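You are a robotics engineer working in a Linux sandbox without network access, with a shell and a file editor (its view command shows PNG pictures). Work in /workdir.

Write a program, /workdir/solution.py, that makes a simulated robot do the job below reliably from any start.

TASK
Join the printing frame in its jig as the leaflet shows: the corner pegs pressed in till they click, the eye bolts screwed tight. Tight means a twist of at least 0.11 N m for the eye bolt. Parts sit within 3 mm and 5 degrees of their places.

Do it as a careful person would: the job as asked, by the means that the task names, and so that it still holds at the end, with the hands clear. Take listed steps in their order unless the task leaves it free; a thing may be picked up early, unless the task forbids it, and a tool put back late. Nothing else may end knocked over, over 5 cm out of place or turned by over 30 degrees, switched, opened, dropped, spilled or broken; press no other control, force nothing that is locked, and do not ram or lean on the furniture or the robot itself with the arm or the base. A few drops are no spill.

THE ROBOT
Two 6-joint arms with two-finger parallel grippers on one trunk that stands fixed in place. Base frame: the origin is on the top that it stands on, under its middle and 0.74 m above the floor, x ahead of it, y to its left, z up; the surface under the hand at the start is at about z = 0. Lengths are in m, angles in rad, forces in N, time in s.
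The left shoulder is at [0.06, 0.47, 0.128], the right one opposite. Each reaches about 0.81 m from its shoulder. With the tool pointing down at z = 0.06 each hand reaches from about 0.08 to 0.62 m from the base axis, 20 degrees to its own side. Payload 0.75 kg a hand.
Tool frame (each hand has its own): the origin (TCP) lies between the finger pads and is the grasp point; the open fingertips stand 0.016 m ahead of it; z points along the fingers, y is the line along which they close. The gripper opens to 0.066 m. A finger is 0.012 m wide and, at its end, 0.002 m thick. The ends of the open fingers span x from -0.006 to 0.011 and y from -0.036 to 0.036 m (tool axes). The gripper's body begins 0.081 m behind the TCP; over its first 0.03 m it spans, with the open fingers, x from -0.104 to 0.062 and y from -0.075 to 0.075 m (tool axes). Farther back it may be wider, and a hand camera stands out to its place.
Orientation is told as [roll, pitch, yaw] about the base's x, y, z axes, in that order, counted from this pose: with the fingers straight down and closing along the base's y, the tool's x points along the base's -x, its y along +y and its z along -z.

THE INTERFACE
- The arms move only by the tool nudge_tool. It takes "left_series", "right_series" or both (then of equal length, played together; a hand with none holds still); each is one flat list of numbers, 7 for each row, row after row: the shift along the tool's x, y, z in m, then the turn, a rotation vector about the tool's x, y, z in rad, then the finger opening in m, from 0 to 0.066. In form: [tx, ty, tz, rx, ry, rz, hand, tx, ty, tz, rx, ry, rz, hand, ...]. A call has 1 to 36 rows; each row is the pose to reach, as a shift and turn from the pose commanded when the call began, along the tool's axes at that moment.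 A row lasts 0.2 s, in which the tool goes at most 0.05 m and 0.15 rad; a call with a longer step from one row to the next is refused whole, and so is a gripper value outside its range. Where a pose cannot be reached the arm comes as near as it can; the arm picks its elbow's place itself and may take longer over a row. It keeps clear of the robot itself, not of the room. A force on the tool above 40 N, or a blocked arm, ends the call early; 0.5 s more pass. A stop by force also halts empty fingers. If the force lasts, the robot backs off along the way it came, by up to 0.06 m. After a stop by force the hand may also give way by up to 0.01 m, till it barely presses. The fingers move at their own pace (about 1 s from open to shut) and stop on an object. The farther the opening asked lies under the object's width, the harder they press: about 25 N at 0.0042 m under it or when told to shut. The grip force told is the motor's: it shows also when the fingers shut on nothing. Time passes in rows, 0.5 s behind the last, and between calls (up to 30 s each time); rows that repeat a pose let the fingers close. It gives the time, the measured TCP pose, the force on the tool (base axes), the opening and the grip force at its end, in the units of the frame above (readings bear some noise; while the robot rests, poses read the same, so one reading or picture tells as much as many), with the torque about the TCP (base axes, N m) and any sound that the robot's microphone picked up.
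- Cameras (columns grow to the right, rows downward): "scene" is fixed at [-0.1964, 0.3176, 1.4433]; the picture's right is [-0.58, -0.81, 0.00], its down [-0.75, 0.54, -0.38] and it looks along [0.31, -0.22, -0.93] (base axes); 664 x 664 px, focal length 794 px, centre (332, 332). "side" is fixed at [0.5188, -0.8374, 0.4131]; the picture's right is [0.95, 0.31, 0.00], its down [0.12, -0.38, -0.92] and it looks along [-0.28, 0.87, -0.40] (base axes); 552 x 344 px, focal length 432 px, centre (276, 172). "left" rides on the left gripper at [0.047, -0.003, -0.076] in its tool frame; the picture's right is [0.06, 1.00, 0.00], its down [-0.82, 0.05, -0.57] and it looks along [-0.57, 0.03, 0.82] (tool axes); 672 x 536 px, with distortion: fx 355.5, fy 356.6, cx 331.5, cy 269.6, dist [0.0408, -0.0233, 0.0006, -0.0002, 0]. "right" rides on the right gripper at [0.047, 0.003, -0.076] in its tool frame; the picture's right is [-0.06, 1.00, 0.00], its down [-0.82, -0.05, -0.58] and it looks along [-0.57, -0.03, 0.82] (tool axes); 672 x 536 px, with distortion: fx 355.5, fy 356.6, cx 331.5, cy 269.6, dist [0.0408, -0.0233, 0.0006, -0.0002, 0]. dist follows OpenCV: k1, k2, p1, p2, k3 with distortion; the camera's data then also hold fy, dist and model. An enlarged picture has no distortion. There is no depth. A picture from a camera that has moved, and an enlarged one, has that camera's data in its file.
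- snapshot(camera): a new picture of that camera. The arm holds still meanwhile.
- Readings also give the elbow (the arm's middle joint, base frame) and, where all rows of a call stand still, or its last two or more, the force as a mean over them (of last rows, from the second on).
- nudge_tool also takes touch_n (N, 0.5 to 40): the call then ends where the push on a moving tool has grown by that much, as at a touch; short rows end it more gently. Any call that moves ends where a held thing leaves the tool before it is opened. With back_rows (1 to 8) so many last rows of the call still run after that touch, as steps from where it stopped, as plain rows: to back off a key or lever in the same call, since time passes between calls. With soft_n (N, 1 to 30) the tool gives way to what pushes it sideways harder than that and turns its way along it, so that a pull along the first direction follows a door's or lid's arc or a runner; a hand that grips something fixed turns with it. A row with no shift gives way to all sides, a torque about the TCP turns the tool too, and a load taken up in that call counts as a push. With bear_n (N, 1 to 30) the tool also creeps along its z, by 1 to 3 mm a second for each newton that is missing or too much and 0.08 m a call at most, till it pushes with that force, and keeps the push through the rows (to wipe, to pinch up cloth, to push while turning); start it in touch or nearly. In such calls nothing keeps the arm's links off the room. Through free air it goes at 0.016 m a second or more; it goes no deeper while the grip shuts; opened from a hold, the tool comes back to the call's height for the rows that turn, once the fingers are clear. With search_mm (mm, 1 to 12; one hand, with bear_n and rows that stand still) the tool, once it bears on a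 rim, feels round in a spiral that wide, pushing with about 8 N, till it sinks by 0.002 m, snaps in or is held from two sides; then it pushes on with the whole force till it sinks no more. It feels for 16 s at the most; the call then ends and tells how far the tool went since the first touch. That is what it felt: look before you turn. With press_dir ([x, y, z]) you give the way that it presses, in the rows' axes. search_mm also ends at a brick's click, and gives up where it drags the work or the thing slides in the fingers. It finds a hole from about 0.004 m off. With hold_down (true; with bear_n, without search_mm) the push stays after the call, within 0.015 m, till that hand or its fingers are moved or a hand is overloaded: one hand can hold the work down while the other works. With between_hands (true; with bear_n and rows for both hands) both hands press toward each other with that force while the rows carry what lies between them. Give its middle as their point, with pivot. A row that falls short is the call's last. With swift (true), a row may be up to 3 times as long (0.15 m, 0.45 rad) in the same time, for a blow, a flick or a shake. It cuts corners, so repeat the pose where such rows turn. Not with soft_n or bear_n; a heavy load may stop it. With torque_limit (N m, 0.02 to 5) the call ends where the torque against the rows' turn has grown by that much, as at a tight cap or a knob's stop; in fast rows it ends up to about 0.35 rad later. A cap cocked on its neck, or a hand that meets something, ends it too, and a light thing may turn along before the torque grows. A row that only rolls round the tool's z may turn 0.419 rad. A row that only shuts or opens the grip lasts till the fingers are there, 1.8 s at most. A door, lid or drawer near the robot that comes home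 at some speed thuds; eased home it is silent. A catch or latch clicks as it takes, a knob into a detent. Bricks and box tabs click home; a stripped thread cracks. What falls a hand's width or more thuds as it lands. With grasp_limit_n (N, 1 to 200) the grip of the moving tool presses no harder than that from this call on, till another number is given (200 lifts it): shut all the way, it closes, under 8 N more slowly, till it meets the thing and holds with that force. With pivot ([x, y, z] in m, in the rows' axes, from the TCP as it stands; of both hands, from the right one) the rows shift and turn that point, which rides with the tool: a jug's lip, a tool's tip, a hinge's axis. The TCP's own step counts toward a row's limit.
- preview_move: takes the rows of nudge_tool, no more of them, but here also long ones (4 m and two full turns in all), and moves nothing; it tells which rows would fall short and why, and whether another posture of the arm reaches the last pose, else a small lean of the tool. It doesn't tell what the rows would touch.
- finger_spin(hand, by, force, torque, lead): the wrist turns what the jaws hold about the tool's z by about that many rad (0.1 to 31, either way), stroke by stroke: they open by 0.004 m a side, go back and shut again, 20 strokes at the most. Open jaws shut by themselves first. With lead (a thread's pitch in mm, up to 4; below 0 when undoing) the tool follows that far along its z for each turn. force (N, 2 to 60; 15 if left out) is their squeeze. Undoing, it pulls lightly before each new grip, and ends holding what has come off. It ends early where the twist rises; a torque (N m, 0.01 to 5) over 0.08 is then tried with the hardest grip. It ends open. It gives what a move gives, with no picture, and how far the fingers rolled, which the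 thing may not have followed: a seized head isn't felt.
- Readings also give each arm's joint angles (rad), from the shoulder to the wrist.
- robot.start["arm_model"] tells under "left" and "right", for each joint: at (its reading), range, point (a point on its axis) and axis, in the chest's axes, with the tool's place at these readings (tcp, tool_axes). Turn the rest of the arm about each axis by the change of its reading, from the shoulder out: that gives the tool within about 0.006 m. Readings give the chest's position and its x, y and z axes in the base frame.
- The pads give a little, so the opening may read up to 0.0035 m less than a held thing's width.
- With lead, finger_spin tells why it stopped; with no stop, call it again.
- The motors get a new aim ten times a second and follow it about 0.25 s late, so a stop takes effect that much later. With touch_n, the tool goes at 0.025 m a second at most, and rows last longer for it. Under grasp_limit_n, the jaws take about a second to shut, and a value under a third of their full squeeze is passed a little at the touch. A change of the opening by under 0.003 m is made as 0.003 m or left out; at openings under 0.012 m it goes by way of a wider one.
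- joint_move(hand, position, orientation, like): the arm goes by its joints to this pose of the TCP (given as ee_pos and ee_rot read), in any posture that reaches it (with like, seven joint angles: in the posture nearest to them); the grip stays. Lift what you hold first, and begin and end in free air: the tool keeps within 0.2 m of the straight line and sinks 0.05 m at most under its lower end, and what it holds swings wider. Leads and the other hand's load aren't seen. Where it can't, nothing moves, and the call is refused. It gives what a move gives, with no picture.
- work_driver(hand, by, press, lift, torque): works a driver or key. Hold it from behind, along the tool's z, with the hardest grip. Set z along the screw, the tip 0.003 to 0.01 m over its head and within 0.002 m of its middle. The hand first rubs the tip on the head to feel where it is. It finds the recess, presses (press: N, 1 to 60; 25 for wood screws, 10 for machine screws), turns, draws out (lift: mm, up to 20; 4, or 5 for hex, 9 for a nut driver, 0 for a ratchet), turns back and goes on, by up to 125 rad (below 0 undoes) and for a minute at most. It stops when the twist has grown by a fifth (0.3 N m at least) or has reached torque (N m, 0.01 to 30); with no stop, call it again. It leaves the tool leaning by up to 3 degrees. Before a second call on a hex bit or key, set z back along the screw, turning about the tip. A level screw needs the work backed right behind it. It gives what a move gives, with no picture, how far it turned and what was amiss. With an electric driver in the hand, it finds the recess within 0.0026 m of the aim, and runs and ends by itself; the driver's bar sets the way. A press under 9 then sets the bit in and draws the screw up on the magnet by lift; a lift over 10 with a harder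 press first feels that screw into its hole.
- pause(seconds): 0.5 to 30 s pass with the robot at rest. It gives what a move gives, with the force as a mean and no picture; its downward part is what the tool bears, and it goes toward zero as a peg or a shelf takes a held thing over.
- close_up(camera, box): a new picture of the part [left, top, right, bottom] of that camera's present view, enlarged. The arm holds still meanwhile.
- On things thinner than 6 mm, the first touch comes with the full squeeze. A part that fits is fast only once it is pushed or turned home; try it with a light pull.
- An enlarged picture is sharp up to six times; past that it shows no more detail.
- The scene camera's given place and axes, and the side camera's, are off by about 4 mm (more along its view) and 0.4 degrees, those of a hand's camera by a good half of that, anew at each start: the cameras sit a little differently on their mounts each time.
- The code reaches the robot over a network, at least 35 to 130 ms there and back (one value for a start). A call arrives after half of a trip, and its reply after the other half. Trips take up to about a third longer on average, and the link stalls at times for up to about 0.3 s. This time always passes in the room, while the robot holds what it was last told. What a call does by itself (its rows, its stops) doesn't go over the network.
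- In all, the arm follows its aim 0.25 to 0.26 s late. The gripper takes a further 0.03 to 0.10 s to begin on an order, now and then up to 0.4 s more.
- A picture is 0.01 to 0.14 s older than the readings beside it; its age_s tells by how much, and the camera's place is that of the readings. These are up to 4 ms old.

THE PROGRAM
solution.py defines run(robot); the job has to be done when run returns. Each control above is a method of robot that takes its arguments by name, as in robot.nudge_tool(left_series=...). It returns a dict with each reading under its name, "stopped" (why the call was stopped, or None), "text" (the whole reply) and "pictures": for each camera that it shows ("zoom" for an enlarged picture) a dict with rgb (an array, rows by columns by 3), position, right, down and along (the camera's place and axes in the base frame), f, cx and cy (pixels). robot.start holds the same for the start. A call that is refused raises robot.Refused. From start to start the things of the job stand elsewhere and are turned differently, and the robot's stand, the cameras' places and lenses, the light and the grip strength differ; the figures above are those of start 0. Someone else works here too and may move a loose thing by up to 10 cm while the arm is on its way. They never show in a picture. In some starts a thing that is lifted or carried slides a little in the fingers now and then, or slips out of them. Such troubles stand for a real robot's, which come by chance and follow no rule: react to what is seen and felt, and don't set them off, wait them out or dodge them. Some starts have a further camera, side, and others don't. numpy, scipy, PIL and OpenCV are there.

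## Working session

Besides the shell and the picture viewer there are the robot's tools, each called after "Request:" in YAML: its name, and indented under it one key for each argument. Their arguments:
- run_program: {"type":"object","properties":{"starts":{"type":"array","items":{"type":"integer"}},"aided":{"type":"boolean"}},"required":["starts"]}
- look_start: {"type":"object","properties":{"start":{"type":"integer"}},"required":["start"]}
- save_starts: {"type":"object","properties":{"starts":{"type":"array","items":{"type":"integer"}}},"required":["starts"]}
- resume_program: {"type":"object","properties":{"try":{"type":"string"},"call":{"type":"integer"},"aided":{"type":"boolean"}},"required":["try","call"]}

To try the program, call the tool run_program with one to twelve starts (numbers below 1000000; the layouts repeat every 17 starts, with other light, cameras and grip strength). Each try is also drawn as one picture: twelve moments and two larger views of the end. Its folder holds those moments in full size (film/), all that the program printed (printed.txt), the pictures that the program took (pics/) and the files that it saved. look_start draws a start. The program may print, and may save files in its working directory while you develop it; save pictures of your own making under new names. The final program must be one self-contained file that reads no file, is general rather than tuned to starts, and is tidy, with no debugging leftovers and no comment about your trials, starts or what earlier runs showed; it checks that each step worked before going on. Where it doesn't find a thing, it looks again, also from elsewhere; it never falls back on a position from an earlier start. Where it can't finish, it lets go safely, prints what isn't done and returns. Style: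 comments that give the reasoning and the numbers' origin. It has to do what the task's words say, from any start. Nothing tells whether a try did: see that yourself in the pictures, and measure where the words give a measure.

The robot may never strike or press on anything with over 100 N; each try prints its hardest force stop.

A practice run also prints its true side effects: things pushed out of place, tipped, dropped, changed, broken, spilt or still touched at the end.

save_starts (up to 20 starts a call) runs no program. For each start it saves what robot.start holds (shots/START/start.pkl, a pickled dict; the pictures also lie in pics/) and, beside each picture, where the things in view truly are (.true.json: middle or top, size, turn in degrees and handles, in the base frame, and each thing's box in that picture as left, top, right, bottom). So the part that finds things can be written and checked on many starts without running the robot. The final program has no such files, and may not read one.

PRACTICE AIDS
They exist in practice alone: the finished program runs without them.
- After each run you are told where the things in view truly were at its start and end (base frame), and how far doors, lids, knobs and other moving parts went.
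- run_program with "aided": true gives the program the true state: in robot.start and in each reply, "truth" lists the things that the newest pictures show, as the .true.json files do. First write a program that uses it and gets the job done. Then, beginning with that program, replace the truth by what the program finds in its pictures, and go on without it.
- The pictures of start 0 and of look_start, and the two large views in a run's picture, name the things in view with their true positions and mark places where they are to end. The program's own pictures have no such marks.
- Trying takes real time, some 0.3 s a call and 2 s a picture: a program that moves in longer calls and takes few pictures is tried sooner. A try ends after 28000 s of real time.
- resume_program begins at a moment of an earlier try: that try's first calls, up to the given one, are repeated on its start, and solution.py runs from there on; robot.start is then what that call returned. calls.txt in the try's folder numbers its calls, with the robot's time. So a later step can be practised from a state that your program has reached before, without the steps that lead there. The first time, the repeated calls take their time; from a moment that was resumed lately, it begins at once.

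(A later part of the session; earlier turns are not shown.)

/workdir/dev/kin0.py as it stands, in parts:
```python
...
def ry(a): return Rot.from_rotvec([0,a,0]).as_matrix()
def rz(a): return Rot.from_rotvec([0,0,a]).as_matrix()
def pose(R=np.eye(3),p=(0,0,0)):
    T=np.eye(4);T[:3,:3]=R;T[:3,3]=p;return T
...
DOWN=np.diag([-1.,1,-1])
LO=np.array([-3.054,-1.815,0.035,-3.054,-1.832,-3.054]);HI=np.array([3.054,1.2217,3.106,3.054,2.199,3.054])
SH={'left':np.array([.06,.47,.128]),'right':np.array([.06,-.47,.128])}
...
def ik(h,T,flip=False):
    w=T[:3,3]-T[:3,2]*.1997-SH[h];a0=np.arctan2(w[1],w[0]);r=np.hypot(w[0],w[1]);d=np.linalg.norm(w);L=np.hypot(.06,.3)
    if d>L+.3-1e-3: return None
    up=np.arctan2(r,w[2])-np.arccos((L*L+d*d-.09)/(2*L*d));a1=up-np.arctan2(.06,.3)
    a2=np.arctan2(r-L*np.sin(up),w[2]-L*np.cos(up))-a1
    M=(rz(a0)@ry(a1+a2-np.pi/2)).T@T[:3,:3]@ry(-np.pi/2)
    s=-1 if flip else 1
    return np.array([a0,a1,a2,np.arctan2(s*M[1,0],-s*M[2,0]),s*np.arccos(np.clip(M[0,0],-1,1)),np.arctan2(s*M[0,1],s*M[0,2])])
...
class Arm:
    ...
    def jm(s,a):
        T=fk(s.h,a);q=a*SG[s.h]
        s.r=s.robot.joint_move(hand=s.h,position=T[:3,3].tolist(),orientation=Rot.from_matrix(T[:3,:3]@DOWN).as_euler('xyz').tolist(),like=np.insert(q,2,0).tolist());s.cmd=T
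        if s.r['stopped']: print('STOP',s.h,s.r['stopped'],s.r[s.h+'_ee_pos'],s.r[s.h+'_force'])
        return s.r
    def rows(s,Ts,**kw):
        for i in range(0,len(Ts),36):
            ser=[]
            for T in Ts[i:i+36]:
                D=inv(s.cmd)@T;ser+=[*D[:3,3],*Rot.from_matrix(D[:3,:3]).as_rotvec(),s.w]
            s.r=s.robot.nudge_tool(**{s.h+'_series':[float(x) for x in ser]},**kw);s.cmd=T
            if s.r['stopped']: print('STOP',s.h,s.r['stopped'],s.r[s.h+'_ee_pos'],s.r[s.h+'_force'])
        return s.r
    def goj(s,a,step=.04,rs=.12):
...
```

View /tmp/a.png

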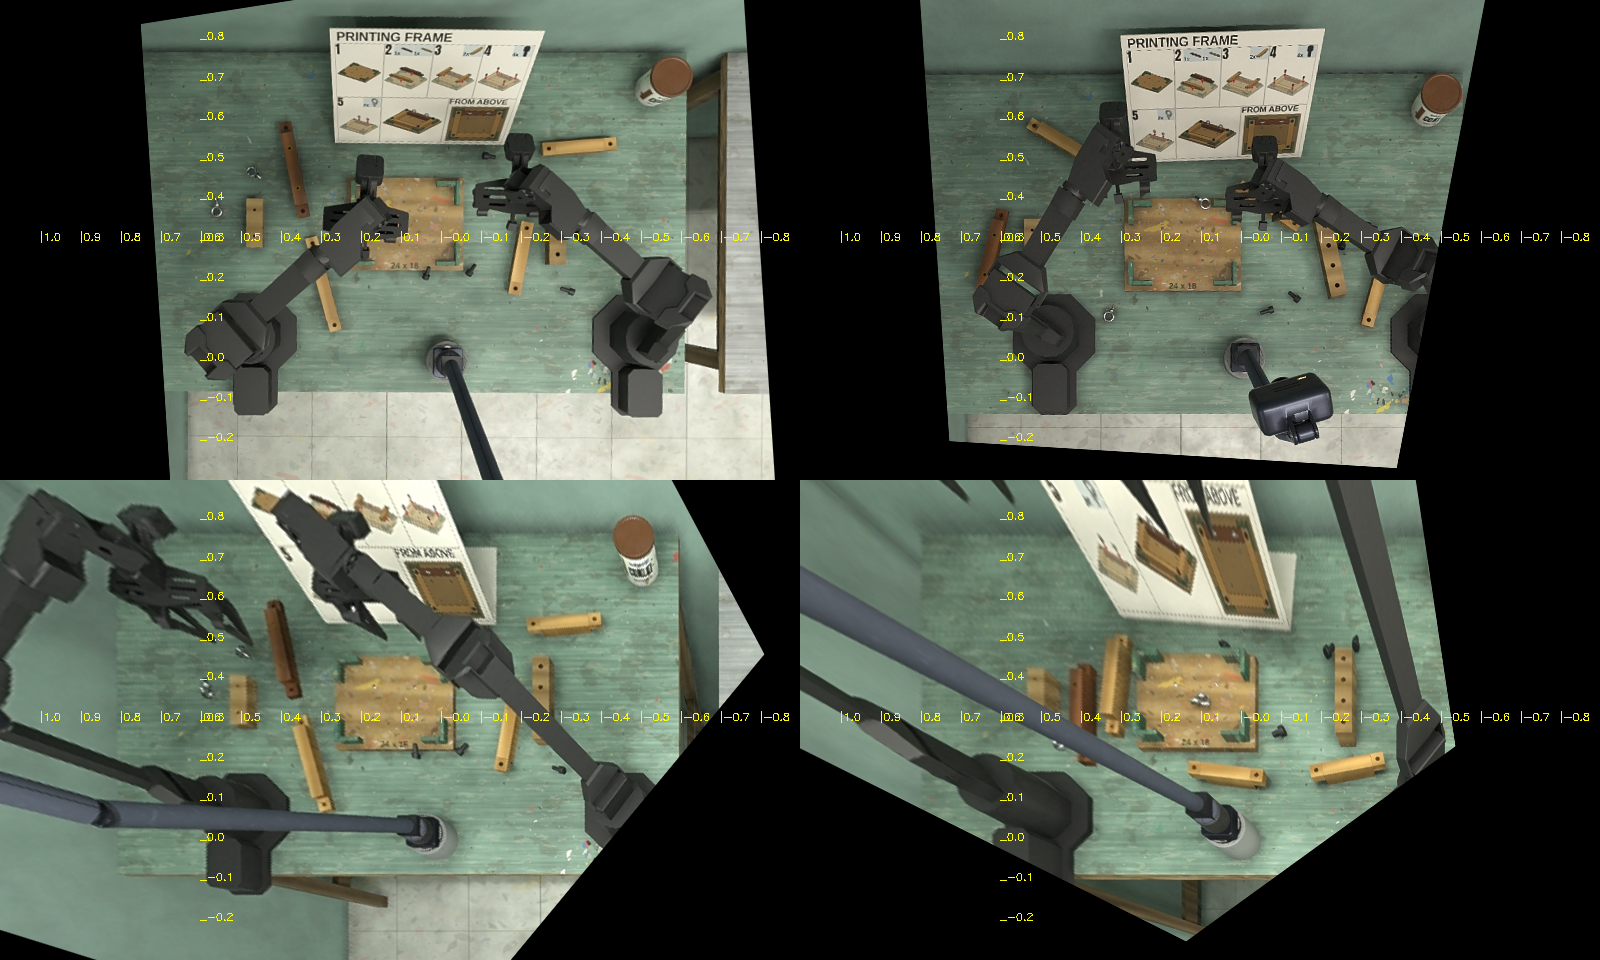

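```bash
cd /workdir
cat > dev/surv0.py <<'E'
from kin0 import *
import pickle
FOLD=np.array([0,-0.25,1.85,0,1.55,0])
def sg(h): return -1 if h=='left' else 1
def park(a):
    h=a.h
    T=a.cmd.copy();T[2,3]=max(T[2,3],0.22);q=ik(h,T);a.goj(q)
    f=FOLD.copy();f[0]=q[0];a.goj(f)
    f[0]=2.7*sg(h);a.goj(f)
    a.goj(np.array([2.7*sg(h),.2,1.3,0,1.6,0]))
def unpark(a):
    f=FOLD.copy();f[0]=2.7*sg(a.h);a.goj(f);f[0]=.8*sg(a.h);a.goj(f)
def survey(robot):
    pics=[robot.snapshot(camera='scene')['pictures']['scene']]
    H,W=pics[0]['rgb'].shape[:2]
    n=3;s=W/n+8
    for j in range(n):
        for i in range(n):
            x=(W-s)*i/(n-1);y=(H-s)*j/(n-1)
            pics.append(robot.close_up(camera='scene',box=[x,y,x+s,y+s])['pictures']['zoom'])
    return pics
E
cat > solution.py <<'E'
import sys; sys.path.insert(0,'/workdir/dev')
from surv0 import *
def run(robot):
    A={h:Arm(robot,h) for h in SH}
    for a in A.values(): park(a)
    pics=survey(robot)
    fing={};views={}
    rng=np.random.default_rng(int(robot.start['left_ee_pos'][0]*1e4))
    yj=np.mean([t['centre'][1] for t in robot.start['truth'] if 'holder' in t['name']])
    for h,a in A.items():
        unpark(a)
        a.jm(ik(h,pose(DOWN,[.27,yj-.1*sg(h),.16])))
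        fing[h]=[];views[h]=[]
        for w in (.012,.03,.066):
            a.w=w;r=a.rows([a.cmd]*3)
            fing[h].append((r,robot.snapshot(camera=h)['pictures'][h],a.cmd))
        while len(views[h])<14:
            k=len(views[h])
            p=[rng.uniform(.2,.34),np.clip(yj-sg(h)*rng.uniform(-.12,.35),-.5,.33),rng.uniform(.07,.13)]
            tilt=0 if k<9 else rng.uniform(-.5,.5)
            if tilt: p[2]=.12
            q=ik(h,pose(rz(rng.uniform(-3,3))@DOWN@ry(tilt),p))
            if q is None or (q<LO+.3).any() or (q>HI-.3).any(): continue
            r=a.goj(q); r=a.rows([a.cmd]*2)
            views[h].append((r,robot.snapshot(camera=h)['pictures'][h],a.cmd))
        if h=='left': park(a)
    pickle.dump((pics,fing,views,robot.start['truth']),open('survey.pkl','wb'))
E
```

```text
(no output)
```

Request:
run_program:
  starts: [4]
  aided: true

```text
start 4: the program ran to its end; ended at 210 s after 135 calls; force stops 0; side effects: none; picture: runs/005_start4/film.png
truly, at the start (base frame, m): pale long bar middle [0.187, 0.095, 0.012], turned -172.0 degrees; dark long bar middle [0.52, 0.189, 0.012], turned -6.0 degrees; short bar middle [0.173, -0.294, 0.012], turned -142.0 degrees; short bar middle [0.449, -0.357, 0.012], turned 1.0 degrees; corner peg middle [0.392, -0.327, 0.008], turned 67.0 degrees; corner peg middle [0.218, -0.477, 0.008], turned 169.0 degrees; corner peg middle [0.27, -0.571, 0.008], turned -106.0 degrees; corner peg middle [0.311, -0.323, 0.008], turned -45.0 degrees; eye bolt middle [0.433, 0.277, 0.007], turned -131.0 degrees; eye bolt middle [0.428, 0.061, 0.011], turned 0.0 degrees; peg holder middle [0.331, -0.504, 0.015], turned -92.0 degrees; eye bolt holder middle [0.335, 0.27, 0.012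], turned -90.0 degrees; frame leaflet middle [0.611, -0.183, 0.133], turned -90.0 degrees
truly, at the end (base frame, m): pale long bar middle [0.187, 0.095, 0.012], turned -172.0 degrees; dark long bar middle [0.52, 0.189, 0.012], turned -6.0 degrees; short bar middle [0.173, -0.294, 0.012], turned -142.0 degrees; short bar middle [0.449, -0.357, 0.012], turned 1.0 degrees; corner peg middle [0.392, -0.327, 0.008], turned 67.0 degrees; corner peg middle [0.218, -0.477, 0.008], turned 169.0 degrees; corner peg middle [0.27, -0.571, 0.008], turned -106.0 degrees; corner peg middle [0.311, -0.323, 0.008], turned -45.0 degrees; eye bolt middle [0.433, 0.277, 0.007], turned -131.0 degrees; eye bolt middle [0.428, 0.061, 0.011], turned 0.0 degrees; peg holder middle [0.331, -0.504, 0.015], turned -92.0 degrees; frame leaflet middle [0.611, -0.183, 0.133], turned -90.0 degrees
```

```bash
cd /workdir; ls runs/005_start4
```

```text
calls.txt
film
film.png
pics
printed.txt
solution.py
survey.pkl
```

Request:
run_program:
  starts: [0,1,2,3,5,6,7,8]
  aided: true

```text
start 0: the program ran to its end; ended at 178 s after 130 calls; force stops 0; side effects: none; picture: runs/006_start0/film.png
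truly, at the start (base frame, m): pale long bar middle [0.223, 0.27, 0.012], turned 6.0 degrees; dark long bar middle [0.315, 0.394, 0.012], turned 0.0 degrees; short bar middle [0.297, -0.387, 0.012], turned -95.0 degrees; short bar middle [0.297, -0.127, 0.012], turned 55.0 degrees; corner peg middle [0.407, -0.278, 0.008], turned -36.0 degrees; corner peg middle [0.414, -0.03, 0.008], turned 23.0 degrees; corner peg middle [0.13, -0.183, 0.008], turned -117.0 degrees; corner peg middle [0.302, -0.218, 0.008], turned 6.0 degrees; eye bolt middle [0.325, 0.518, 0.007], turned -46.0 degrees; eye bolt middle [0.268, 0.337, 0.007], turned -46.0 degrees; peg holder middle [0.285, -0.27, 0.015], turned -90.0 degrees; frame leaflet middle [0.574, 0.197, 0.133], turned -84.0 degrees; eye bolt holder middle [0.251, 0.482, 0.012], turned -68.0 degrees
truly, at the end (base frame, m): pale long bar middle [0.223, 0.27, 0.012], turned 6.0 degrees; dark long bar middle [0.315, 0.394, 0.012], turned 0.0 degrees; short bar middle [0.297, -0.387, 0.012], turned -95.0 degrees; short bar middle [0.297, -0.127, 0.012], turned 55.0 degrees; corner peg middle [0.407, -0.278, 0.008], turned -36.0 degrees; corner peg middle [0.414, -0.03, 0.008], turned 23.0 degrees; corner peg middle [0.13, -0.183, 0.008], turned -117.0 degrees; corner peg middle [0.302, -0.218, 0.008], turned 6.0 degrees; eye bolt middle [0.325, 0.518, 0.007], turned -46.0 degrees; eye bolt middle [0.268, 0.337, 0.007], turned -46.0 degrees; peg holder middle [0.285, -0.27, 0.015], turned -90.0 degrees

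start 1: the program ran to its end; ended at 183 s after 133 calls; force stops 0; side effects: none; picture: runs/006_start1/film.png
truly, at the start (base frame, m): pale long bar middle [0.227, 0.207, 0.012], turned 179.0 degrees; dark long bar middle [0.272, 0.298, 0.012], turned 6.0 degrees; short bar middle [0.365, -0.206, 0.012], turned -92.0 degrees; short bar middle [0.278, -0.273, 0.012], turned -99.0 degrees; corner peg middle [0.196, -0.148, 0.008], turned 42.0 degrees; corner peg middle [0.474, -0.381, 0.008], turned -36.0 degrees; corner peg middle [0.213, -0.109, 0.014], turned -178.0 degrees; corner peg middle [0.229, -0.16, 0.008], turned -108.0 degrees; eye bolt middle [0.291, -0.072, 0.019], turned 26.0 degrees; eye bolt middle [0.286, 0.446, 0.007], turned 160.0 degrees; peg holder middle [0.335, -0.37, 0.015], turned -90.0 degrees; frame leaflet middle [0.581, -0.008, 0.133], turned -89.0 degrees; eye bolt holder middle [0.335, 0.37, 0.012], turned -90.0 degrees; lid middle [0.67, -0.61, 0.081], turned -80.0 degrees
truly, at the end (base frame, m): pale long bar middle [0.227, 0.207, 0.012], turned 179.0 degrees; dark long bar middle [0.272, 0.298, 0.012], turned 6.0 degrees; short bar middle [0.365, -0.206, 0.012], turned -92.0 degrees; short bar middle [0.196, -0.293, 0.012], turned -97.0 degrees; corner peg middle [0.196, -0.148, 0.008], turned 42.0 degrees; corner peg middle [0.474, -0.381, 0.008], turned -36.0 degrees; corner peg middle [0.213, -0.109, 0.014], turned -178.0 degrees; corner peg middle [0.229, -0.16, 0.008], turned -108.0 degrees; eye bolt middle [0.291, -0.072, 0.019], turned 26.0 degrees; eye bolt middle [0.286, 0.446, 0.007], turned 160.0 degrees; peg holder middle [0.335, -0.37, 0.015], turned -90.0 degrees; frame leaflet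 middle [0.581, -0.008, 0.133], turned -89.0 degrees

start 2: the program crashed; ended at 96 s after 72 calls; force stops 0; side effects: none; picture: runs/006_start2/film.png
truly, at the start (base frame, m): pale long bar middle [0.234, 0.162, 0.012], turned 176.0 degrees; dark long bar middle [0.305, 0.246, 0.012], turned -2.0 degrees; short bar middle [0.143, -0.201, 0.012], turned -114.0 degrees; short bar middle [0.03, -0.316, 0.012], turned 77.0 degrees; corner peg middle [0.328, -0.288, 0.008], turned -31.0 degrees; corner peg middle [0.281, -0.463, 0.008], turned 77.0 degrees; corner peg middle [0.455, -0.375, 0.008], turned -99.0 degrees; corner peg middle [0.325, -0.471, 0.008], turned 143.0 degrees; eye bolt middle [0.393, 0.196, 0.007], turned -83.0 degrees; eye bolt middle [0.317, 0.097, 0.015], turned 153.0 degrees; frame leaflet middle [0.583, -0.116, 0.133], turned -87.0 degrees; peg holder middle [0.285, -0.42, 0.015], turned -90.0 degrees; eye bolt holder middle [0.285, 0.32, 0.012], turned -90.0 degrees
truly, at the end (base frame, m): pale long bar middle [0.234, 0.162, 0.012], turned 176.0 degrees; dark long bar middle [0.305, 0.246, 0.012], turned -2.0 degrees; short bar middle [0.143, -0.201, 0.012], turned -114.0 degrees; short bar middle [0.03, -0.316, 0.012], turned 77.0 degrees; corner peg middle [0.328, -0.288, 0.008], turned -31.0 degrees; corner peg middle [0.281, -0.463, 0.008], turned 77.0 degrees; corner peg middle [0.455, -0.375, 0.008], turned -99.0 degrees; corner peg middle [0.325, -0.471, 0.008], turned 143.0 degrees; eye bolt middle [0.393, 0.196, 0.007], turned -83.0 degrees; eye bolt middle [0.317, 0.097, 0.015], turned 153.0 degrees; eye bolt holder middle [0.285, 0.32, 0.012], turned -90.0 degrees; frame leaflet middle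 [0.583, -0.116, 0.133], turned -87.0 degrees
Traceback (most recent call last):
  File "solution.py", line 26, in run
    if h=='left': park(a)
                  ~~~~^^^
  File "/workdir/dev/surv0.py", line 7, in park
    T=a.cmd.copy();T[2,3]=max(T[2,3],0.22);q=ik(h,T);a.goj(q)
                                                     ~~~~~^^^
  File "/workdir/dev/kin0.py", line 47, in goj
    Ts=[s.cmd]+[fk(s.h,a0+(a-a0)*(i+1)/n) for i in range(n)]
                           ~^~~
TypeError: unsupported operand type(s) for -: 'NoneType' and 'float'

start 3: the program ran to its end; ended at 216 s after 134 calls; force stops 0; side effects: none; picture: runs/006_start3/film.png
truly, at the start (base frame, m): pale long bar middle [0.318, 0.215, 0.012], turned -1.0 degrees; dark long bar middle [0.335, 0.292, 0.012], turned 11.0 degrees; short bar middle [0.101, -0.287, 0.012], turned 79.0 degrees; short bar middle [0.47, -0.274, 0.012], turned 81.0 degrees; corner peg middle [0.381, -0.179, 0.008], turned -150.0 degrees; corner peg middle [0.299, -0.182, 0.008], turned -80.0 degrees; corner peg middle [0.333, -0.433, 0.008], turned -125.0 degrees; corner peg middle [0.427, -0.464, 0.008], turned -17.0 degrees; eye bolt middle [0.279, 0.158, 0.009], turned 54.0 degrees; eye bolt middle [0.349, -0.026, 0.019], turned -2.0 degrees; frame leaflet middle [0.589, 0.02, 0.133], turned -91.0 degrees; peg holder middle [0.335, -0.37, 0.015], turned -90.0 degrees; eye bolt holder middle [0.335, 0.37, 0.012], turned -90.0 degrees
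truly, at the end (base frame, m): pale long bar middle [0.318, 0.215, 0.012], turned -1.0 degrees; dark long bar middle [0.335, 0.292, 0.012], turned 11.0 degrees; short bar middle [0.101, -0.287, 0.012], turned 79.0 degrees; short bar middle [0.47, -0.274, 0.012], turned 81.0 degrees; corner peg middle [0.381, -0.179, 0.008], turned -150.0 degrees; corner peg middle [0.299, -0.182, 0.008], turned -80.0 degrees; corner peg middle [0.333, -0.433, 0.008], turned -125.0 degrees; corner peg middle [0.427, -0.464, 0.008], turned -17.0 degrees; eye bolt middle [0.279, 0.158, 0.009], turned 54.0 degrees; eye bolt middle [0.349, -0.026, 0.019], turned -2.0 degrees; frame leaflet middle [0.589, 0.02, 0.133], turned -91.0 degrees; eye bolt holder middle [0.335, 0.37, 0.012], turned -90.0 degrees; peg holder middle [0.335, -0.37, 0.015], turned -90.0 degrees

start 5: the program ran to its end; ended at 180 s after 132 calls; force stops 0; side effects: none; picture: runs/006_start5/film.png
truly, at the start (base frame, m): pale long bar middle [0.362, 0.29, 0.012], turned -2.0 degrees; dark long bar middle [0.371, 0.389, 0.012], turned -11.0 degrees; short bar middle [0.474, 0.036, 0.012], turned -176.0 degrees; short bar middle [0.158, -0.332, 0.012], turned -103.0 degrees; corner peg middle [0.204, 0.054, 0.008], turned -77.0 degrees; corner peg middle [0.352, -0.133, 0.008], turned 67.0 degrees; corner peg middle [0.128, -0.197, 0.008], turned 12.0 degrees; corner peg middle [0.376, -0.337, 0.008], turned 33.0 degrees; eye bolt middle [0.397, 0.053, 0.019], turned 118.0 degrees; eye bolt middle [0.209, 0.174, 0.009], turned 172.0 degrees; peg holder middle [0.217, -0.219, 0.015], turned -82.0 degrees; eye bolt holder middle [0.335, 0.47, 0.012], turned -90.0 degrees; frame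 leaflet middle [0.634, 0.058, 0.133], turned -95.0 degrees
truly, at the end (base frame, m): pale long bar middle [0.362, 0.29, 0.012], turned -2.0 degrees; dark long bar middle [0.371, 0.389, 0.012], turned -11.0 degrees; short bar middle [0.474, 0.036, 0.012], turned -176.0 degrees; short bar middle [0.158, -0.332, 0.012], turned -103.0 degrees; corner peg middle [0.204, 0.054, 0.008], turned -77.0 degrees; corner peg middle [0.352, -0.133, 0.008], turned 67.0 degrees; corner peg middle [0.128, -0.197, 0.008], turned 12.0 degrees; corner peg middle [0.376, -0.337, 0.008], turned 33.0 degrees; eye bolt middle [0.397, 0.053, 0.019], turned 118.0 degrees; eye bolt middle [0.209, 0.174, 0.009], turned 172.0 degrees; peg holder middle [0.217, -0.219, 0.015], turned -82.0 degrees; frame leaflet middle [0.634, 0.058, 0.133], turned -95.0 degrees

start 6: the program ran to its end; ended at 195 s after 135 calls; force stops 0; side effects: none; picture: runs/006_start6/film.png
truly, at the start (base frame, m): pale long bar middle [0.303, 0.221, 0.012], turned -1.0 degrees; dark long bar middle [0.262, 0.278, 0.012], turned -2.0 degrees; short bar middle [0.178, -0.192, 0.012], turned -101.0 degrees; short bar middle [0.467, -0.266, 0.012], turned -119.0 degrees; corner peg middle [0.289, -0.43, 0.008], turned -157.0 degrees; corner peg middle [0.321, -0.171, 0.008], turned 123.0 degrees; corner peg middle [0.187, -0.267, 0.008], turned 12.0 degrees; corner peg middle [0.406, -0.165, 0.008], turned -20.0 degrees; eye bolt middle [0.446, 0.389, 0.007], turned -99.0 degrees; eye bolt middle [0.359, 0.427, 0.007], turned 46.0 degrees; peg holder middle [0.335, -0.37, 0.015], turned -90.0 degrees; frame leaflet middle [0.576, 0.114, 0.133], turned -90.0 degrees; eye bolt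 holder middle [0.335, 0.37, 0.012], turned -90.0 degrees
truly, at the end (base frame, m): pale long bar middle [0.206, 0.208, 0.012], turned -1.0 degrees; dark long bar middle [0.262, 0.278, 0.012], turned -2.0 degrees; short bar middle [0.178, -0.192, 0.012], turned -101.0 degrees; short bar middle [0.467, -0.266, 0.012], turned -119.0 degrees; corner peg middle [0.289, -0.43, 0.008], turned -157.0 degrees; corner peg middle [0.321, -0.171, 0.008], turned 123.0 degrees; corner peg middle [0.187, -0.267, 0.008], turned 12.0 degrees; corner peg middle [0.406, -0.165, 0.008], turned -20.0 degrees; eye bolt middle [0.446, 0.389, 0.007], turned -99.0 degrees; eye bolt middle [0.359, 0.427, 0.007], turned 46.0 degrees; peg holder middle [0.335, -0.37, 0.015], turned -90.0 degrees

start 7: the program ran to its end; ended at 186 s after 133 calls; force stops 0; side effects: none; picture: runs/006_start7/film.png
truly, at the start (base frame, m): pale long bar middle [0.225, 0.202, 0.012], turned 171.0 degrees; dark long bar middle [0.226, 0.29, 0.012], turned 170.0 degrees; short bar middle [0.134, -0.146, 0.012], turned 82.0 degrees; short bar middle [0.232, -0.254, 0.012], turned -65.0 degrees; corner peg middle [0.481, -0.197, 0.008], turned -38.0 degrees; corner peg middle [0.396, -0.324, 0.008], turned -56.0 degrees; corner peg middle [0.355, -0.452, 0.008], turned 134.0 degrees; corner peg middle [0.444, -0.312, 0.008], turned -167.0 degrees; eye bolt middle [0.411, 0.03, 0.019], turned 16.0 degrees; eye bolt middle [0.44, 0.434, 0.007], turned -57.0 degrees; frame leaflet middle [0.585, 0.102, 0.133], turned -84.0 degrees; peg holder middle [0.335, -0.37, 0.015], turned -90.0 degrees; eye bolt holder middle [0.335, 0.37, 0.012], turned -90.0 degrees
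truly, at the end (base frame, m): pale long bar middle [0.225, 0.202, 0.012], turned 171.0 degrees; dark long bar middle [0.226, 0.29, 0.012], turned 170.0 degrees; short bar middle [0.134, -0.146, 0.012], turned 82.0 degrees; short bar middle [0.232, -0.254, 0.012], turned -65.0 degrees; corner peg middle [0.481, -0.197, 0.008], turned -38.0 degrees; corner peg middle [0.396, -0.324, 0.008], turned -56.0 degrees; corner peg middle [0.355, -0.452, 0.008], turned 134.0 degrees; corner peg middle [0.444, -0.312, 0.008], turned -167.0 degrees; eye bolt middle [0.411, 0.03, 0.019], turned 16.0 degrees; eye bolt middle [0.44, 0.434, 0.007], turned -57.0 degrees; peg holder middle [0.335, -0.37, 0.015], turned -90.0 degrees

start 8: the program ran to its end; ended at 203 s after 135 calls; force stops 0; side effects: none; picture: runs/006_start8/film.png
truly, at the start (base frame, m): pale long bar middle [0.319, 0.221, 0.012], turned 4.0 degrees; dark long bar middle [0.364, 0.291, 0.012], turned -1.0 degrees; short bar middle [0.127, -0.168, 0.012], turned -127.0 degrees; short bar middle [0.439, -0.258, 0.012], turned -110.0 degrees; corner peg middle [0.496, -0.138, 0.008], turned 36.0 degrees; corner peg middle [0.203, -0.346, 0.008], turned 95.0 degrees; corner peg middle [0.406, -0.381, 0.008], turned 40.0 degrees; corner peg middle [0.422, -0.466, 0.008], turned -100.0 degrees; eye bolt middle [0.334, 0.1, 0.019], turned 86.0 degrees; eye bolt middle [0.4, 0.444, 0.007], turned 32.0 degrees; frame leaflet middle [0.634, 0.058, 0.133], turned -93.0 degrees; peg holder middle [0.39, -0.346, 0.015], turned -89.0 degrees; eye bolt holder middle [0.335, 0.37, 0.012], turned -90.0 degrees
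truly, at the end (base frame, m): pale long bar middle [0.319, 0.221, 0.012], turned 4.0 degrees; dark long bar middle [0.364, 0.291, 0.012], turned -1.0 degrees; short bar middle [0.127, -0.168, 0.012], turned -127.0 degrees; short bar middle [0.439, -0.258, 0.012], turned -110.0 degrees; corner peg middle [0.496, -0.138, 0.008], turned 36.0 degrees; corner peg middle [0.203, -0.346, 0.008], turned 95.0 degrees; corner peg middle [0.406, -0.381, 0.008], turned 40.0 degrees; corner peg middle [0.422, -0.466, 0.008], turned -100.0 degrees; eye bolt middle [0.334, 0.1, 0.019], turned 86.0 degrees; eye bolt middle [0.4, 0.444, 0.007], turned 32.0 degrees; frame leaflet middle [0.634, 0.058, 0.133], turned -93.0 degrees; eye bolt holder middle [0.335, 0.37, 0.012], turned -90.0 degrees; peg holder middle [0.39, -0.346, 0.015], turned -89.0 degrees
```

```bash
cd /workdir; ls runs; df -h . | tail -1; du -sh runs
```

```text
002_start4
003_start4
004_start0
005_start4
006_start0
006_start1
006_start2
006_start3
006_start5
006_start6
006_start7
006_start8
/dev/vda        252G  2.2G   80G   3% /
681M	runs
```

```bash
cd /workdir; sed -i 's/T=a.cmd.copy();T\[2,3\]=max(T\[2,3\],0.22);q=ik(h,T);a.goj(q)/q=ik(h,a.cmd)/' dev/surv0.py
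```

```text
(no output)
```

Request:
run_program:
  starts: [2,9,10,11,12,13,14,15,16]
  aided: true

```text
start 2: the program ran to its end; ended at 190 s after 129 calls; force stops 0; side effects: none; picture: runs/007_start2/film.png
truly, at the start (base frame, m): pale long bar middle [0.234, 0.162, 0.012], turned 176.0 degrees; dark long bar middle [0.305, 0.246, 0.012], turned -2.0 degrees; short bar middle [0.143, -0.201, 0.012], turned -114.0 degrees; short bar middle [0.03, -0.316, 0.012], turned 77.0 degrees; corner peg middle [0.328, -0.288, 0.008], turned -31.0 degrees; corner peg middle [0.281, -0.463, 0.008], turned 77.0 degrees; corner peg middle [0.455, -0.375, 0.008], turned -99.0 degrees; corner peg middle [0.325, -0.471, 0.008], turned 143.0 degrees; eye bolt middle [0.393, 0.196, 0.007], turned -83.0 degrees; eye bolt middle [0.317, 0.097, 0.015], turned 153.0 degrees; frame leaflet middle [0.583, -0.116, 0.133], turned -87.0 degrees; peg holder middle [0.285, -0.42, 0.015], turned -90.0 degrees; eye bolt holder middle [0.285, 0.32, 0.012], turned -90.0 degrees
truly, at the end (base frame, m): pale long bar middle [0.234, 0.162, 0.012], turned 176.0 degrees; dark long bar middle [0.305, 0.246, 0.012], turned -2.0 degrees; short bar middle [0.143, -0.201, 0.012], turned -114.0 degrees; short bar middle [0.03, -0.316, 0.012], turned 77.0 degrees; corner peg middle [0.328, -0.288, 0.008], turned -31.0 degrees; corner peg middle [0.281, -0.463, 0.008], turned 77.0 degrees; corner peg middle [0.455, -0.375, 0.008], turned -99.0 degrees; corner peg middle [0.325, -0.471, 0.008], turned 143.0 degrees; eye bolt middle [0.393, 0.196, 0.007], turned -83.0 degrees; eye bolt middle [0.317, 0.097, 0.015], turned 153.0 degrees; frame leaflet middle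 [0.583, -0.116, 0.133], turned -87.0 degrees; peg holder middle [0.285, -0.42, 0.015], turned -90.0 degrees; eye bolt holder middle [0.285, 0.32, 0.012], turned -90.0 degrees

start 9: the program ran to its end; ended at 195 s after 132 calls; force stops 0; side effects: none; picture: runs/007_start9/film.png
truly, at the start (base frame, m): pale long bar middle [0.118, 0.153, 0.012], turned -6.0 degrees; dark long bar middle [0.307, 0.26, 0.012], turned 0.0 degrees; short bar middle [0.508, -0.348, 0.012], turned 36.0 degrees; short bar middle [0.221, -0.297, 0.012], turned 169.0 degrees; corner peg middle [0.118, -0.206, 0.008], turned -72.0 degrees; corner peg middle [0.159, -0.35, 0.008], turned -136.0 degrees; corner peg middle [0.359, -0.28, 0.008], turned 0.0 degrees; corner peg middle [0.392, -0.504, 0.008], turned -31.0 degrees; eye bolt middle [0.173, 0.364, 0.007], turned -78.0 degrees; eye bolt middle [0.423, 0.048, 0.007], turned -52.0 degrees; frame leaflet middle [0.576, 0.049, 0.133], turned -94.0 degrees; peg holder middle [0.285, -0.42, 0.015], turned -90.0 degrees; eye bolt holder middle [0.285, 0.32, 0.012], turned -90.0 degrees
truly, at the end (base frame, m): pale long bar middle [0.118, 0.153, 0.012], turned -6.0 degrees; dark long bar middle [0.307, 0.26, 0.012], turned 0.0 degrees; short bar middle [0.508, -0.348, 0.012], turned 36.0 degrees; short bar middle [0.221, -0.297, 0.012], turned 169.0 degrees; corner peg middle [0.118, -0.206, 0.008], turned -72.0 degrees; corner peg middle [0.159, -0.35, 0.008], turned -136.0 degrees; corner peg middle [0.359, -0.28, 0.008], turned 0.0 degrees; corner peg middle [0.392, -0.504, 0.008], turned -31.0 degrees; eye bolt middle [0.173, 0.364, 0.007], turned -78.0 degrees; eye bolt middle [0.423,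 0.048, 0.007], turned -52.0 degrees; peg holder middle [0.285, -0.42, 0.015], turned -90.0 degrees; frame leaflet middle [0.576, 0.049, 0.133], turned -94.0 degrees

start 10: the program ran to its end; ended at 211 s after 136 calls; force stops 0; side effects: none; picture: runs/007_start10/film.png
truly, at the start (base frame, m): pale long bar middle [0.293, 0.232, 0.012], turned -2.0 degrees; dark long bar middle [0.157, 0.293, 0.012], turned -3.0 degrees; short bar middle [0.081, -0.258, 0.012], turned -165.0 degrees; short bar middle [0.52, -0.398, 0.012], turned 170.0 degrees; corner peg middle [0.292, -0.191, 0.008], turned -63.0 degrees; corner peg middle [0.25, -0.442, 0.008], turned 152.0 degrees; corner peg middle [0.443, -0.259, 0.008], turned -105.0 degrees; corner peg middle [0.36, -0.17, 0.008], turned -135.0 degrees; eye bolt middle [0.413, 0.161, 0.007], turned 97.0 degrees; eye bolt middle [0.191, 0.161, 0.007], turned 96.0 degrees; peg holder middle [0.285, -0.37, 0.015], turned -90.0 degrees; frame leaflet middle [0.581, 0.035, 0.133], turned -96.0 degrees; eye bolt holder middle [0.285, 0.37, 0.012], turned -90.0 degrees
truly, at the end (base frame, m): pale long bar middle [0.293, 0.232, 0.012], turned -2.0 degrees; dark long bar middle [0.157, 0.293, 0.012], turned -3.0 degrees; short bar middle [0.081, -0.258, 0.012], turned -165.0 degrees; short bar middle [0.52, -0.398, 0.012], turned 170.0 degrees; corner peg middle [0.292, -0.191, 0.008], turned -63.0 degrees; corner peg middle [0.25, -0.442, 0.008], turned 152.0 degrees; corner peg middle [0.443, -0.259, 0.008], turned -105.0 degrees; corner peg middle [0.36, -0.17, 0.008], turned -135.0 degrees; eye bolt middle [0.413, 0.161, 0.007], turned 97.0 degrees; eye bolt middle [0.191, 0.161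, 0.007], turned 96.0 degrees; frame leaflet middle [0.581, 0.035, 0.133], turned -96.0 degrees; eye bolt holder middle [0.285, 0.37, 0.012], turned -90.0 degrees; peg holder middle [0.285, -0.37, 0.015], turned -90.0 degrees

start 11: the program ran to its end; ended at 185 s after 128 calls; force stops 0; side effects: none; picture: runs/007_start11/film.png
truly, at the start (base frame, m): pale long bar middle [0.376, 0.294, 0.012], turned -6.0 degrees; dark long bar middle [0.305, 0.375, 0.012], turned 0.0 degrees; short bar middle [0.149, 0.016, 0.012], turned 173.0 degrees; short bar middle [0.166, -0.276, 0.012], turned 11.0 degrees; corner peg middle [0.467, -0.227, 0.008], turned 12.0 degrees; corner peg middle [0.485, -0.292, 0.008], turned -42.0 degrees; corner peg middle [0.261, -0.101, 0.008], turned 98.0 degrees; corner peg middle [0.474, 0.033, 0.008], turned 49.0 degrees; eye bolt middle [0.325, 0.081, 0.019], turned 27.0 degrees; eye bolt middle [0.24, 0.441, 0.007], turned -134.0 degrees; peg holder middle [0.335, -0.27, 0.015], turned -90.0 degrees; frame leaflet middle [0.634, 0.077, 0.133], turned -95.0 degrees; eye bolt holder middle [0.335, 0.47, 0.012], turned -90.0 degrees
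truly, at the end (base frame, m): pale long bar middle [0.376, 0.294, 0.012], turned -6.0 degrees; dark long bar middle [0.305, 0.375, 0.012], turned 0.0 degrees; short bar middle [0.149, 0.016, 0.012], turned 173.0 degrees; short bar middle [0.166, -0.276, 0.012], turned 11.0 degrees; corner peg middle [0.467, -0.227, 0.008], turned 12.0 degrees; corner peg middle [0.485, -0.292, 0.008], turned -42.0 degrees; corner peg middle [0.261, -0.101, 0.008], turned 98.0 degrees; corner peg middle [0.474, 0.033, 0.008], turned 49.0 degrees; eye bolt middle [0.325, 0.081, 0.019], turned 27.0 degrees; eye bolt middle [0.24, 0.441, 0.007], turned -134.0 degrees; peg holder middle [0.335, -0.27, 0.015], turned -90.0 degrees; frame leaflet middle [0.634, 0.077, 0.133], turned -95.0 degrees

start 12: the program ran to its end; ended at 194 s after 129 calls; force stops 0; side effects: none; picture: runs/007_start12/film.png
truly, at the start (base frame, m): pale long bar middle [0.328, 0.285, 0.012], turned 167.0 degrees; dark long bar middle [0.282, 0.366, 0.012], turned -1.0 degrees; short bar middle [0.345, -0.133, 0.012], turned -92.0 degrees; short bar middle [0.356, -0.232, 0.012], turned 82.0 degrees; corner peg middle [0.132, -0.239, 0.008], turned 160.0 degrees; corner peg middle [0.373, -0.36, 0.008], turned 134.0 degrees; corner peg middle [0.201, -0.274, 0.008], turned -161.0 degrees; corner peg middle [0.439, -0.035, 0.008], turned 81.0 degrees; eye bolt middle [0.232, 0.148, 0.019], turned 128.0 degrees; eye bolt middle [0.337, 0.509, 0.007], turned -167.0 degrees; peg holder middle [0.285, -0.32, 0.015], turned -90.0 degrees; frame leaflet middle [0.581, 0.029, 0.133], turned -91.0 degrees; eye bolt holder middle [0.273, 0.464, 0.012], turned -76.0 degrees
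truly, at the end (base frame, m): pale long bar middle [0.328, 0.285, 0.012], turned 167.0 degrees; dark long bar middle [0.282, 0.366, 0.012], turned -1.0 degrees; short bar middle [0.345, -0.133, 0.012], turned -92.0 degrees; short bar middle [0.356, -0.232, 0.012], turned 82.0 degrees; corner peg middle [0.132, -0.239, 0.008], turned 160.0 degrees; corner peg middle [0.373, -0.36, 0.008], turned 134.0 degrees; corner peg middle [0.201, -0.274, 0.008], turned -161.0 degrees; corner peg middle [0.439, -0.035, 0.008], turned 81.0 degrees; eye bolt middle [0.232, 0.148, 0.019], turned 128.0 degrees; eye bolt middle [0.337, 0.509, 0.007], turned -167.0 degrees; peg holder middle [0.285, -0.32, 0.015], turned -90.0 degrees; frame leaflet middle [0.581, 0.029, 0.133], turned -91.0 degrees

start 13: the program ran to its end; ended at 194 s after 133 calls; force stops 0; side effects: none; picture: runs/007_start13/film.png
truly, at the start (base frame, m): pale long bar middle [0.184, 0.238, 0.012], turned -2.0 degrees; dark long bar middle [0.328, 0.33, 0.012], turned -6.0 degrees; short bar middle [0.385, -0.416, 0.012], turned 97.0 degrees; short bar middle [0.484, -0.225, 0.012], turned -92.0 degrees; corner peg middle [0.227, -0.243, 0.008], turned -31.0 degrees; corner peg middle [0.156, -0.327, 0.008], turned -94.0 degrees; corner peg middle [0.271, -0.267, 0.008], turned 18.0 degrees; corner peg middle [0.279, -0.196, 0.008], turned -91.0 degrees; eye bolt middle [0.38, 0.211, 0.007], turned -75.0 degrees; eye bolt middle [0.229, 0.152, 0.019], turned -111.0 degrees; frame leaflet middle [0.559, 0.04, 0.133], turned -92.0 degrees; peg holder middle [0.285, -0.32, 0.015], turned -90.0 degrees; eye bolt holder middle [0.285, 0.42, 0.012], turned -90.0 degrees
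truly, at the end (base frame, m): pale long bar middle [0.184, 0.238, 0.012], turned -2.0 degrees; dark long bar middle [0.328, 0.33, 0.012], turned -6.0 degrees; short bar middle [0.385, -0.416, 0.012], turned 97.0 degrees; short bar middle [0.484, -0.225, 0.012], turned -92.0 degrees; corner peg middle [0.227, -0.243, 0.008], turned -31.0 degrees; corner peg middle [0.156, -0.327, 0.008], turned -94.0 degrees; corner peg middle [0.271, -0.267, 0.008], turned 18.0 degrees; corner peg middle [0.279, -0.196, 0.008], turned -91.0 degrees; eye bolt middle [0.38, 0.211, 0.007], turned -75.0 degrees; eye bolt middle [0.229, 0.152, 0.019], turned -111.0 degrees; frame leaflet middle [0.559, 0.04, 0.133], turned -92.0 degrees; peg holder middle [0.285, -0.32, 0.015], turned -90.0 degrees; eye bolt holder middle [0.285, 0.42, 0.012], turned -90.0 degrees

start 14: the program ran to its end; ended at 178 s after 129 calls; force stops 0; side effects: none; picture: runs/007_start14/film.png
truly, at the start (base frame, m): pale long bar middle [0.185, 0.301, 0.012], turned -165.0 degrees; dark long bar middle [0.469, 0.374, 0.012], turned -168.0 degrees; short bar middle [0.25, -0.183, 0.012], turned 80.0 degrees; short bar middle [0.525, -0.324, 0.012], turned 5.0 degrees; corner peg middle [0.503, -0.109, 0.008], turned -56.0 degrees; corner peg middle [0.214, 0.045, 0.015], turned -168.0 degrees; corner peg middle [0.172, -0.303, 0.008], turned 110.0 degrees; corner peg middle [0.222, -0.066, 0.008], turned -37.0 degrees; eye bolt middle [0.373, 0.568, 0.007], turned -95.0 degrees; eye bolt middle [0.46, 0.476, 0.007], turned 145.0 degrees; peg holder middle [0.335, -0.27, 0.015], turned -90.0 degrees; frame leaflet middle [0.631, 0.063, 0.133], turned -91.0 degrees; eye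 bolt holder middle [0.335, 0.47, 0.012], turned -90.0 degrees
truly, at the end (base frame, m): pale long bar middle [0.185, 0.301, 0.012], turned -165.0 degrees; dark long bar middle [0.469, 0.374, 0.012], turned -168.0 degrees; short bar middle [0.25, -0.183, 0.012], turned 80.0 degrees; short bar middle [0.525, -0.324, 0.012], turned 5.0 degrees; corner peg middle [0.503, -0.109, 0.008], turned -56.0 degrees; corner peg middle [0.214, 0.045, 0.015], turned -168.0 degrees; corner peg middle [0.172, -0.303, 0.008], turned 110.0 degrees; corner peg middle [0.222, -0.066, 0.008], turned -37.0 degrees; eye bolt middle [0.373, 0.568, 0.007], turned -95.0 degrees; eye bolt middle [0.46, 0.476, 0.007], turned 145.0 degrees; peg holder middle [0.335, -0.27, 0.015], turned -90.0 degrees

start 15: the program crashed; ended at 122 s after 78 calls; force stops 0; side effects: none; picture: runs/007_start15/film.png
truly, at the start (base frame, m): pale long bar middle [0.526, 0.427, 0.012], turned -121.0 degrees; dark long bar middle [0.256, 0.625, 0.012], turned -14.0 degrees; short bar middle [0.376, -0.063, 0.012], turned -34.0 degrees; short bar middle [0.168, -0.327, 0.012], turned -106.0 degrees; corner peg middle [0.156, -0.127, 0.008], turned 87.0 degrees; corner peg middle [0.29, -0.248, 0.008], turned -59.0 degrees; corner peg middle [0.12, -0.059, 0.008], turned 107.0 degrees; corner peg middle [0.329, -0.317, 0.008], turned -103.0 degrees; eye bolt middle [0.114, 0.33, 0.007], turned -118.0 degrees; eye bolt middle [0.389, 0.1, 0.019], turned -35.0 degrees; peg holder middle [0.252, -0.212, 0.015], turned -78.0 degrees; frame leaflet middle [0.593, 0.068, 0.133], turned -88.0 degrees; eye bolt holder middle [0.285, 0.52, 0.012], turned -90.0 degrees
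truly, at the end (base frame, m): pale long bar middle [0.526, 0.427, 0.012], turned -121.0 degrees; dark long bar middle [0.256, 0.625, 0.012], turned -14.0 degrees; short bar middle [0.376, -0.063, 0.012], turned -34.0 degrees; short bar middle [0.168, -0.327, 0.012], turned -106.0 degrees; corner peg middle [0.156, -0.127, 0.008], turned 87.0 degrees; corner peg middle [0.29, -0.248, 0.008], turned -59.0 degrees; corner peg middle [0.12, -0.059, 0.008], turned 107.0 degrees; corner peg middle [0.329, -0.317, 0.008], turned -103.0 degrees; eye bolt middle [0.114, 0.33, 0.007], turned -118.0 degrees; eye bolt middle [0.389, 0.1, 0.019], turned -35.0 degrees; peg holder middle [0.252, -0.212, 0.015], turned -78.0 degrees; lid middle [0.62, -0.46, 0.081], turned -80.0 degrees
Traceback (most recent call last):
  File "solution.py", line 12, in run
    a.jm(ik(h,pose(DOWN,[.27,yj-.1*sg(h),.16])))
    ~~~~^^^^^^^^^^^^^^^^^^^^^^^^^^^^^^^^^^^^^^^^
  File "/workdir/dev/kin0.py", line 32, in jm
    T=fk(s.h,a);q=a*SG[s.h]
  File "/workdir/dev/kin0.py", line 17, in fk
    def fk(h,a): return frames(h,a)[0]
                        ~~~~~~^^^^^
  File "/workdir/dev/kin0.py", line 14, in frames
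    R0=rz(a[0]);R1=R0@ry(a[1]);e=SH[h]+R1@[.06,0,.3];R2=R1@ry(a[2]-np.pi/2);w=e+R2@[.3,0,0]
          ~^^^
TypeError: 'NoneType' object is not subscriptable

start 16: the program crashed; ended at 115 s after 78 calls; force stops 0; side effects: none; picture: runs/007_start16/film.png
truly, at the start (base frame, m): pale long bar middle [0.309, 0.363, 0.012], turned 0.0 degrees; dark long bar middle [0.465, 0.434, 0.012], turned 175.0 degrees; short bar middle [0.262, -0.097, 0.012], turned -90.0 degrees; short bar middle [0.123, -0.297, 0.012], turned 95.0 degrees; corner peg middle [0.421, -0.204, 0.008], turned 85.0 degrees; corner peg middle [0.241, -0.275, 0.008], turned -114.0 degrees; corner peg middle [0.435, 0.032, 0.008], turned 153.0 degrees; corner peg middle [0.362, -0.303, 0.008], turned 88.0 degrees; eye bolt middle [0.387, 0.566, 0.007], turned 39.0 degrees; eye bolt middle [0.348, 0.195, 0.019], turned 149.0 degrees; frame leaflet middle [0.601, 0.168, 0.133], turned -90.0 degrees; peg holder middle [0.285, -0.22, 0.015], turned -90.0 degrees; eye bolt holder middle [0.285, 0.52, 0.012], turned -90.0 degrees
truly, at the end (base frame, m): pale long bar middle [0.309, 0.363, 0.012], turned 0.0 degrees; dark long bar middle [0.465, 0.434, 0.012], turned 175.0 degrees; short bar middle [0.262, -0.097, 0.012], turned -90.0 degrees; short bar middle [0.123, -0.297, 0.012], turned 95.0 degrees; corner peg middle [0.421, -0.204, 0.008], turned 85.0 degrees; corner peg middle [0.241, -0.275, 0.008], turned -114.0 degrees; corner peg middle [0.435, 0.032, 0.008], turned 153.0 degrees; corner peg middle [0.362, -0.303, 0.008], turned 88.0 degrees; eye bolt middle [0.387, 0.566, 0.007], turned 39.0 degrees; eye bolt middle [0.348, 0.195, 0.019], turned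 149.0 degrees; peg holder middle [0.285, -0.22, 0.015], turned -90.0 degrees; lid middle [0.62, -0.46, 0.081], turned -80.0 degrees; empty brown ink tub middle [0.62, -0.46, 0.041], turned -80.0 degrees
Traceback (most recent call last):
  File "solution.py", line 12, in run
    a.jm(ik(h,pose(DOWN,[.27,yj-.1*sg(h),.16])))
    ~~~~^^^^^^^^^^^^^^^^^^^^^^^^^^^^^^^^^^^^^^^^
  File "/workdir/dev/kin0.py", line 32, in jm
    T=fk(s.h,a);q=a*SG[s.h]
  File "/workdir/dev/kin0.py", line 17, in fk
    def fk(h,a): return frames(h,a)[0]
                        ~~~~~~^^^^^
  File "/workdir/dev/kin0.py", line 14, in frames
    R0=rz(a[0]);R1=R0@ry(a[1]);e=SH[h]+R1@[.06,0,.3];R2=R1@ry(a[2]-np.pi/2);w=e+R2@[.3,0,0]
          ~^^^
TypeError: 'NoneType' object is not subscriptable
```

```bash
cd /workdir; mkdir -p data; for f in runs/00[567]_start*/survey.pkl; do k=$(echo $f | sed 's/.*start\([0-9]*\).*/\1/'); mv $f data/s$k.pkl; done; ls data; cat runs/00[567]*/printed.txt | grep STOP
```

```text
s0.pkl
s1.pkl
s10.pkl
s11.pkl
s12.pkl
s13.pkl
s14.pkl
s2.pkl
s3.pkl
s4.pkl
s5.pkl
s6.pkl
s7.pkl
s8.pkl
s9.pkl
```

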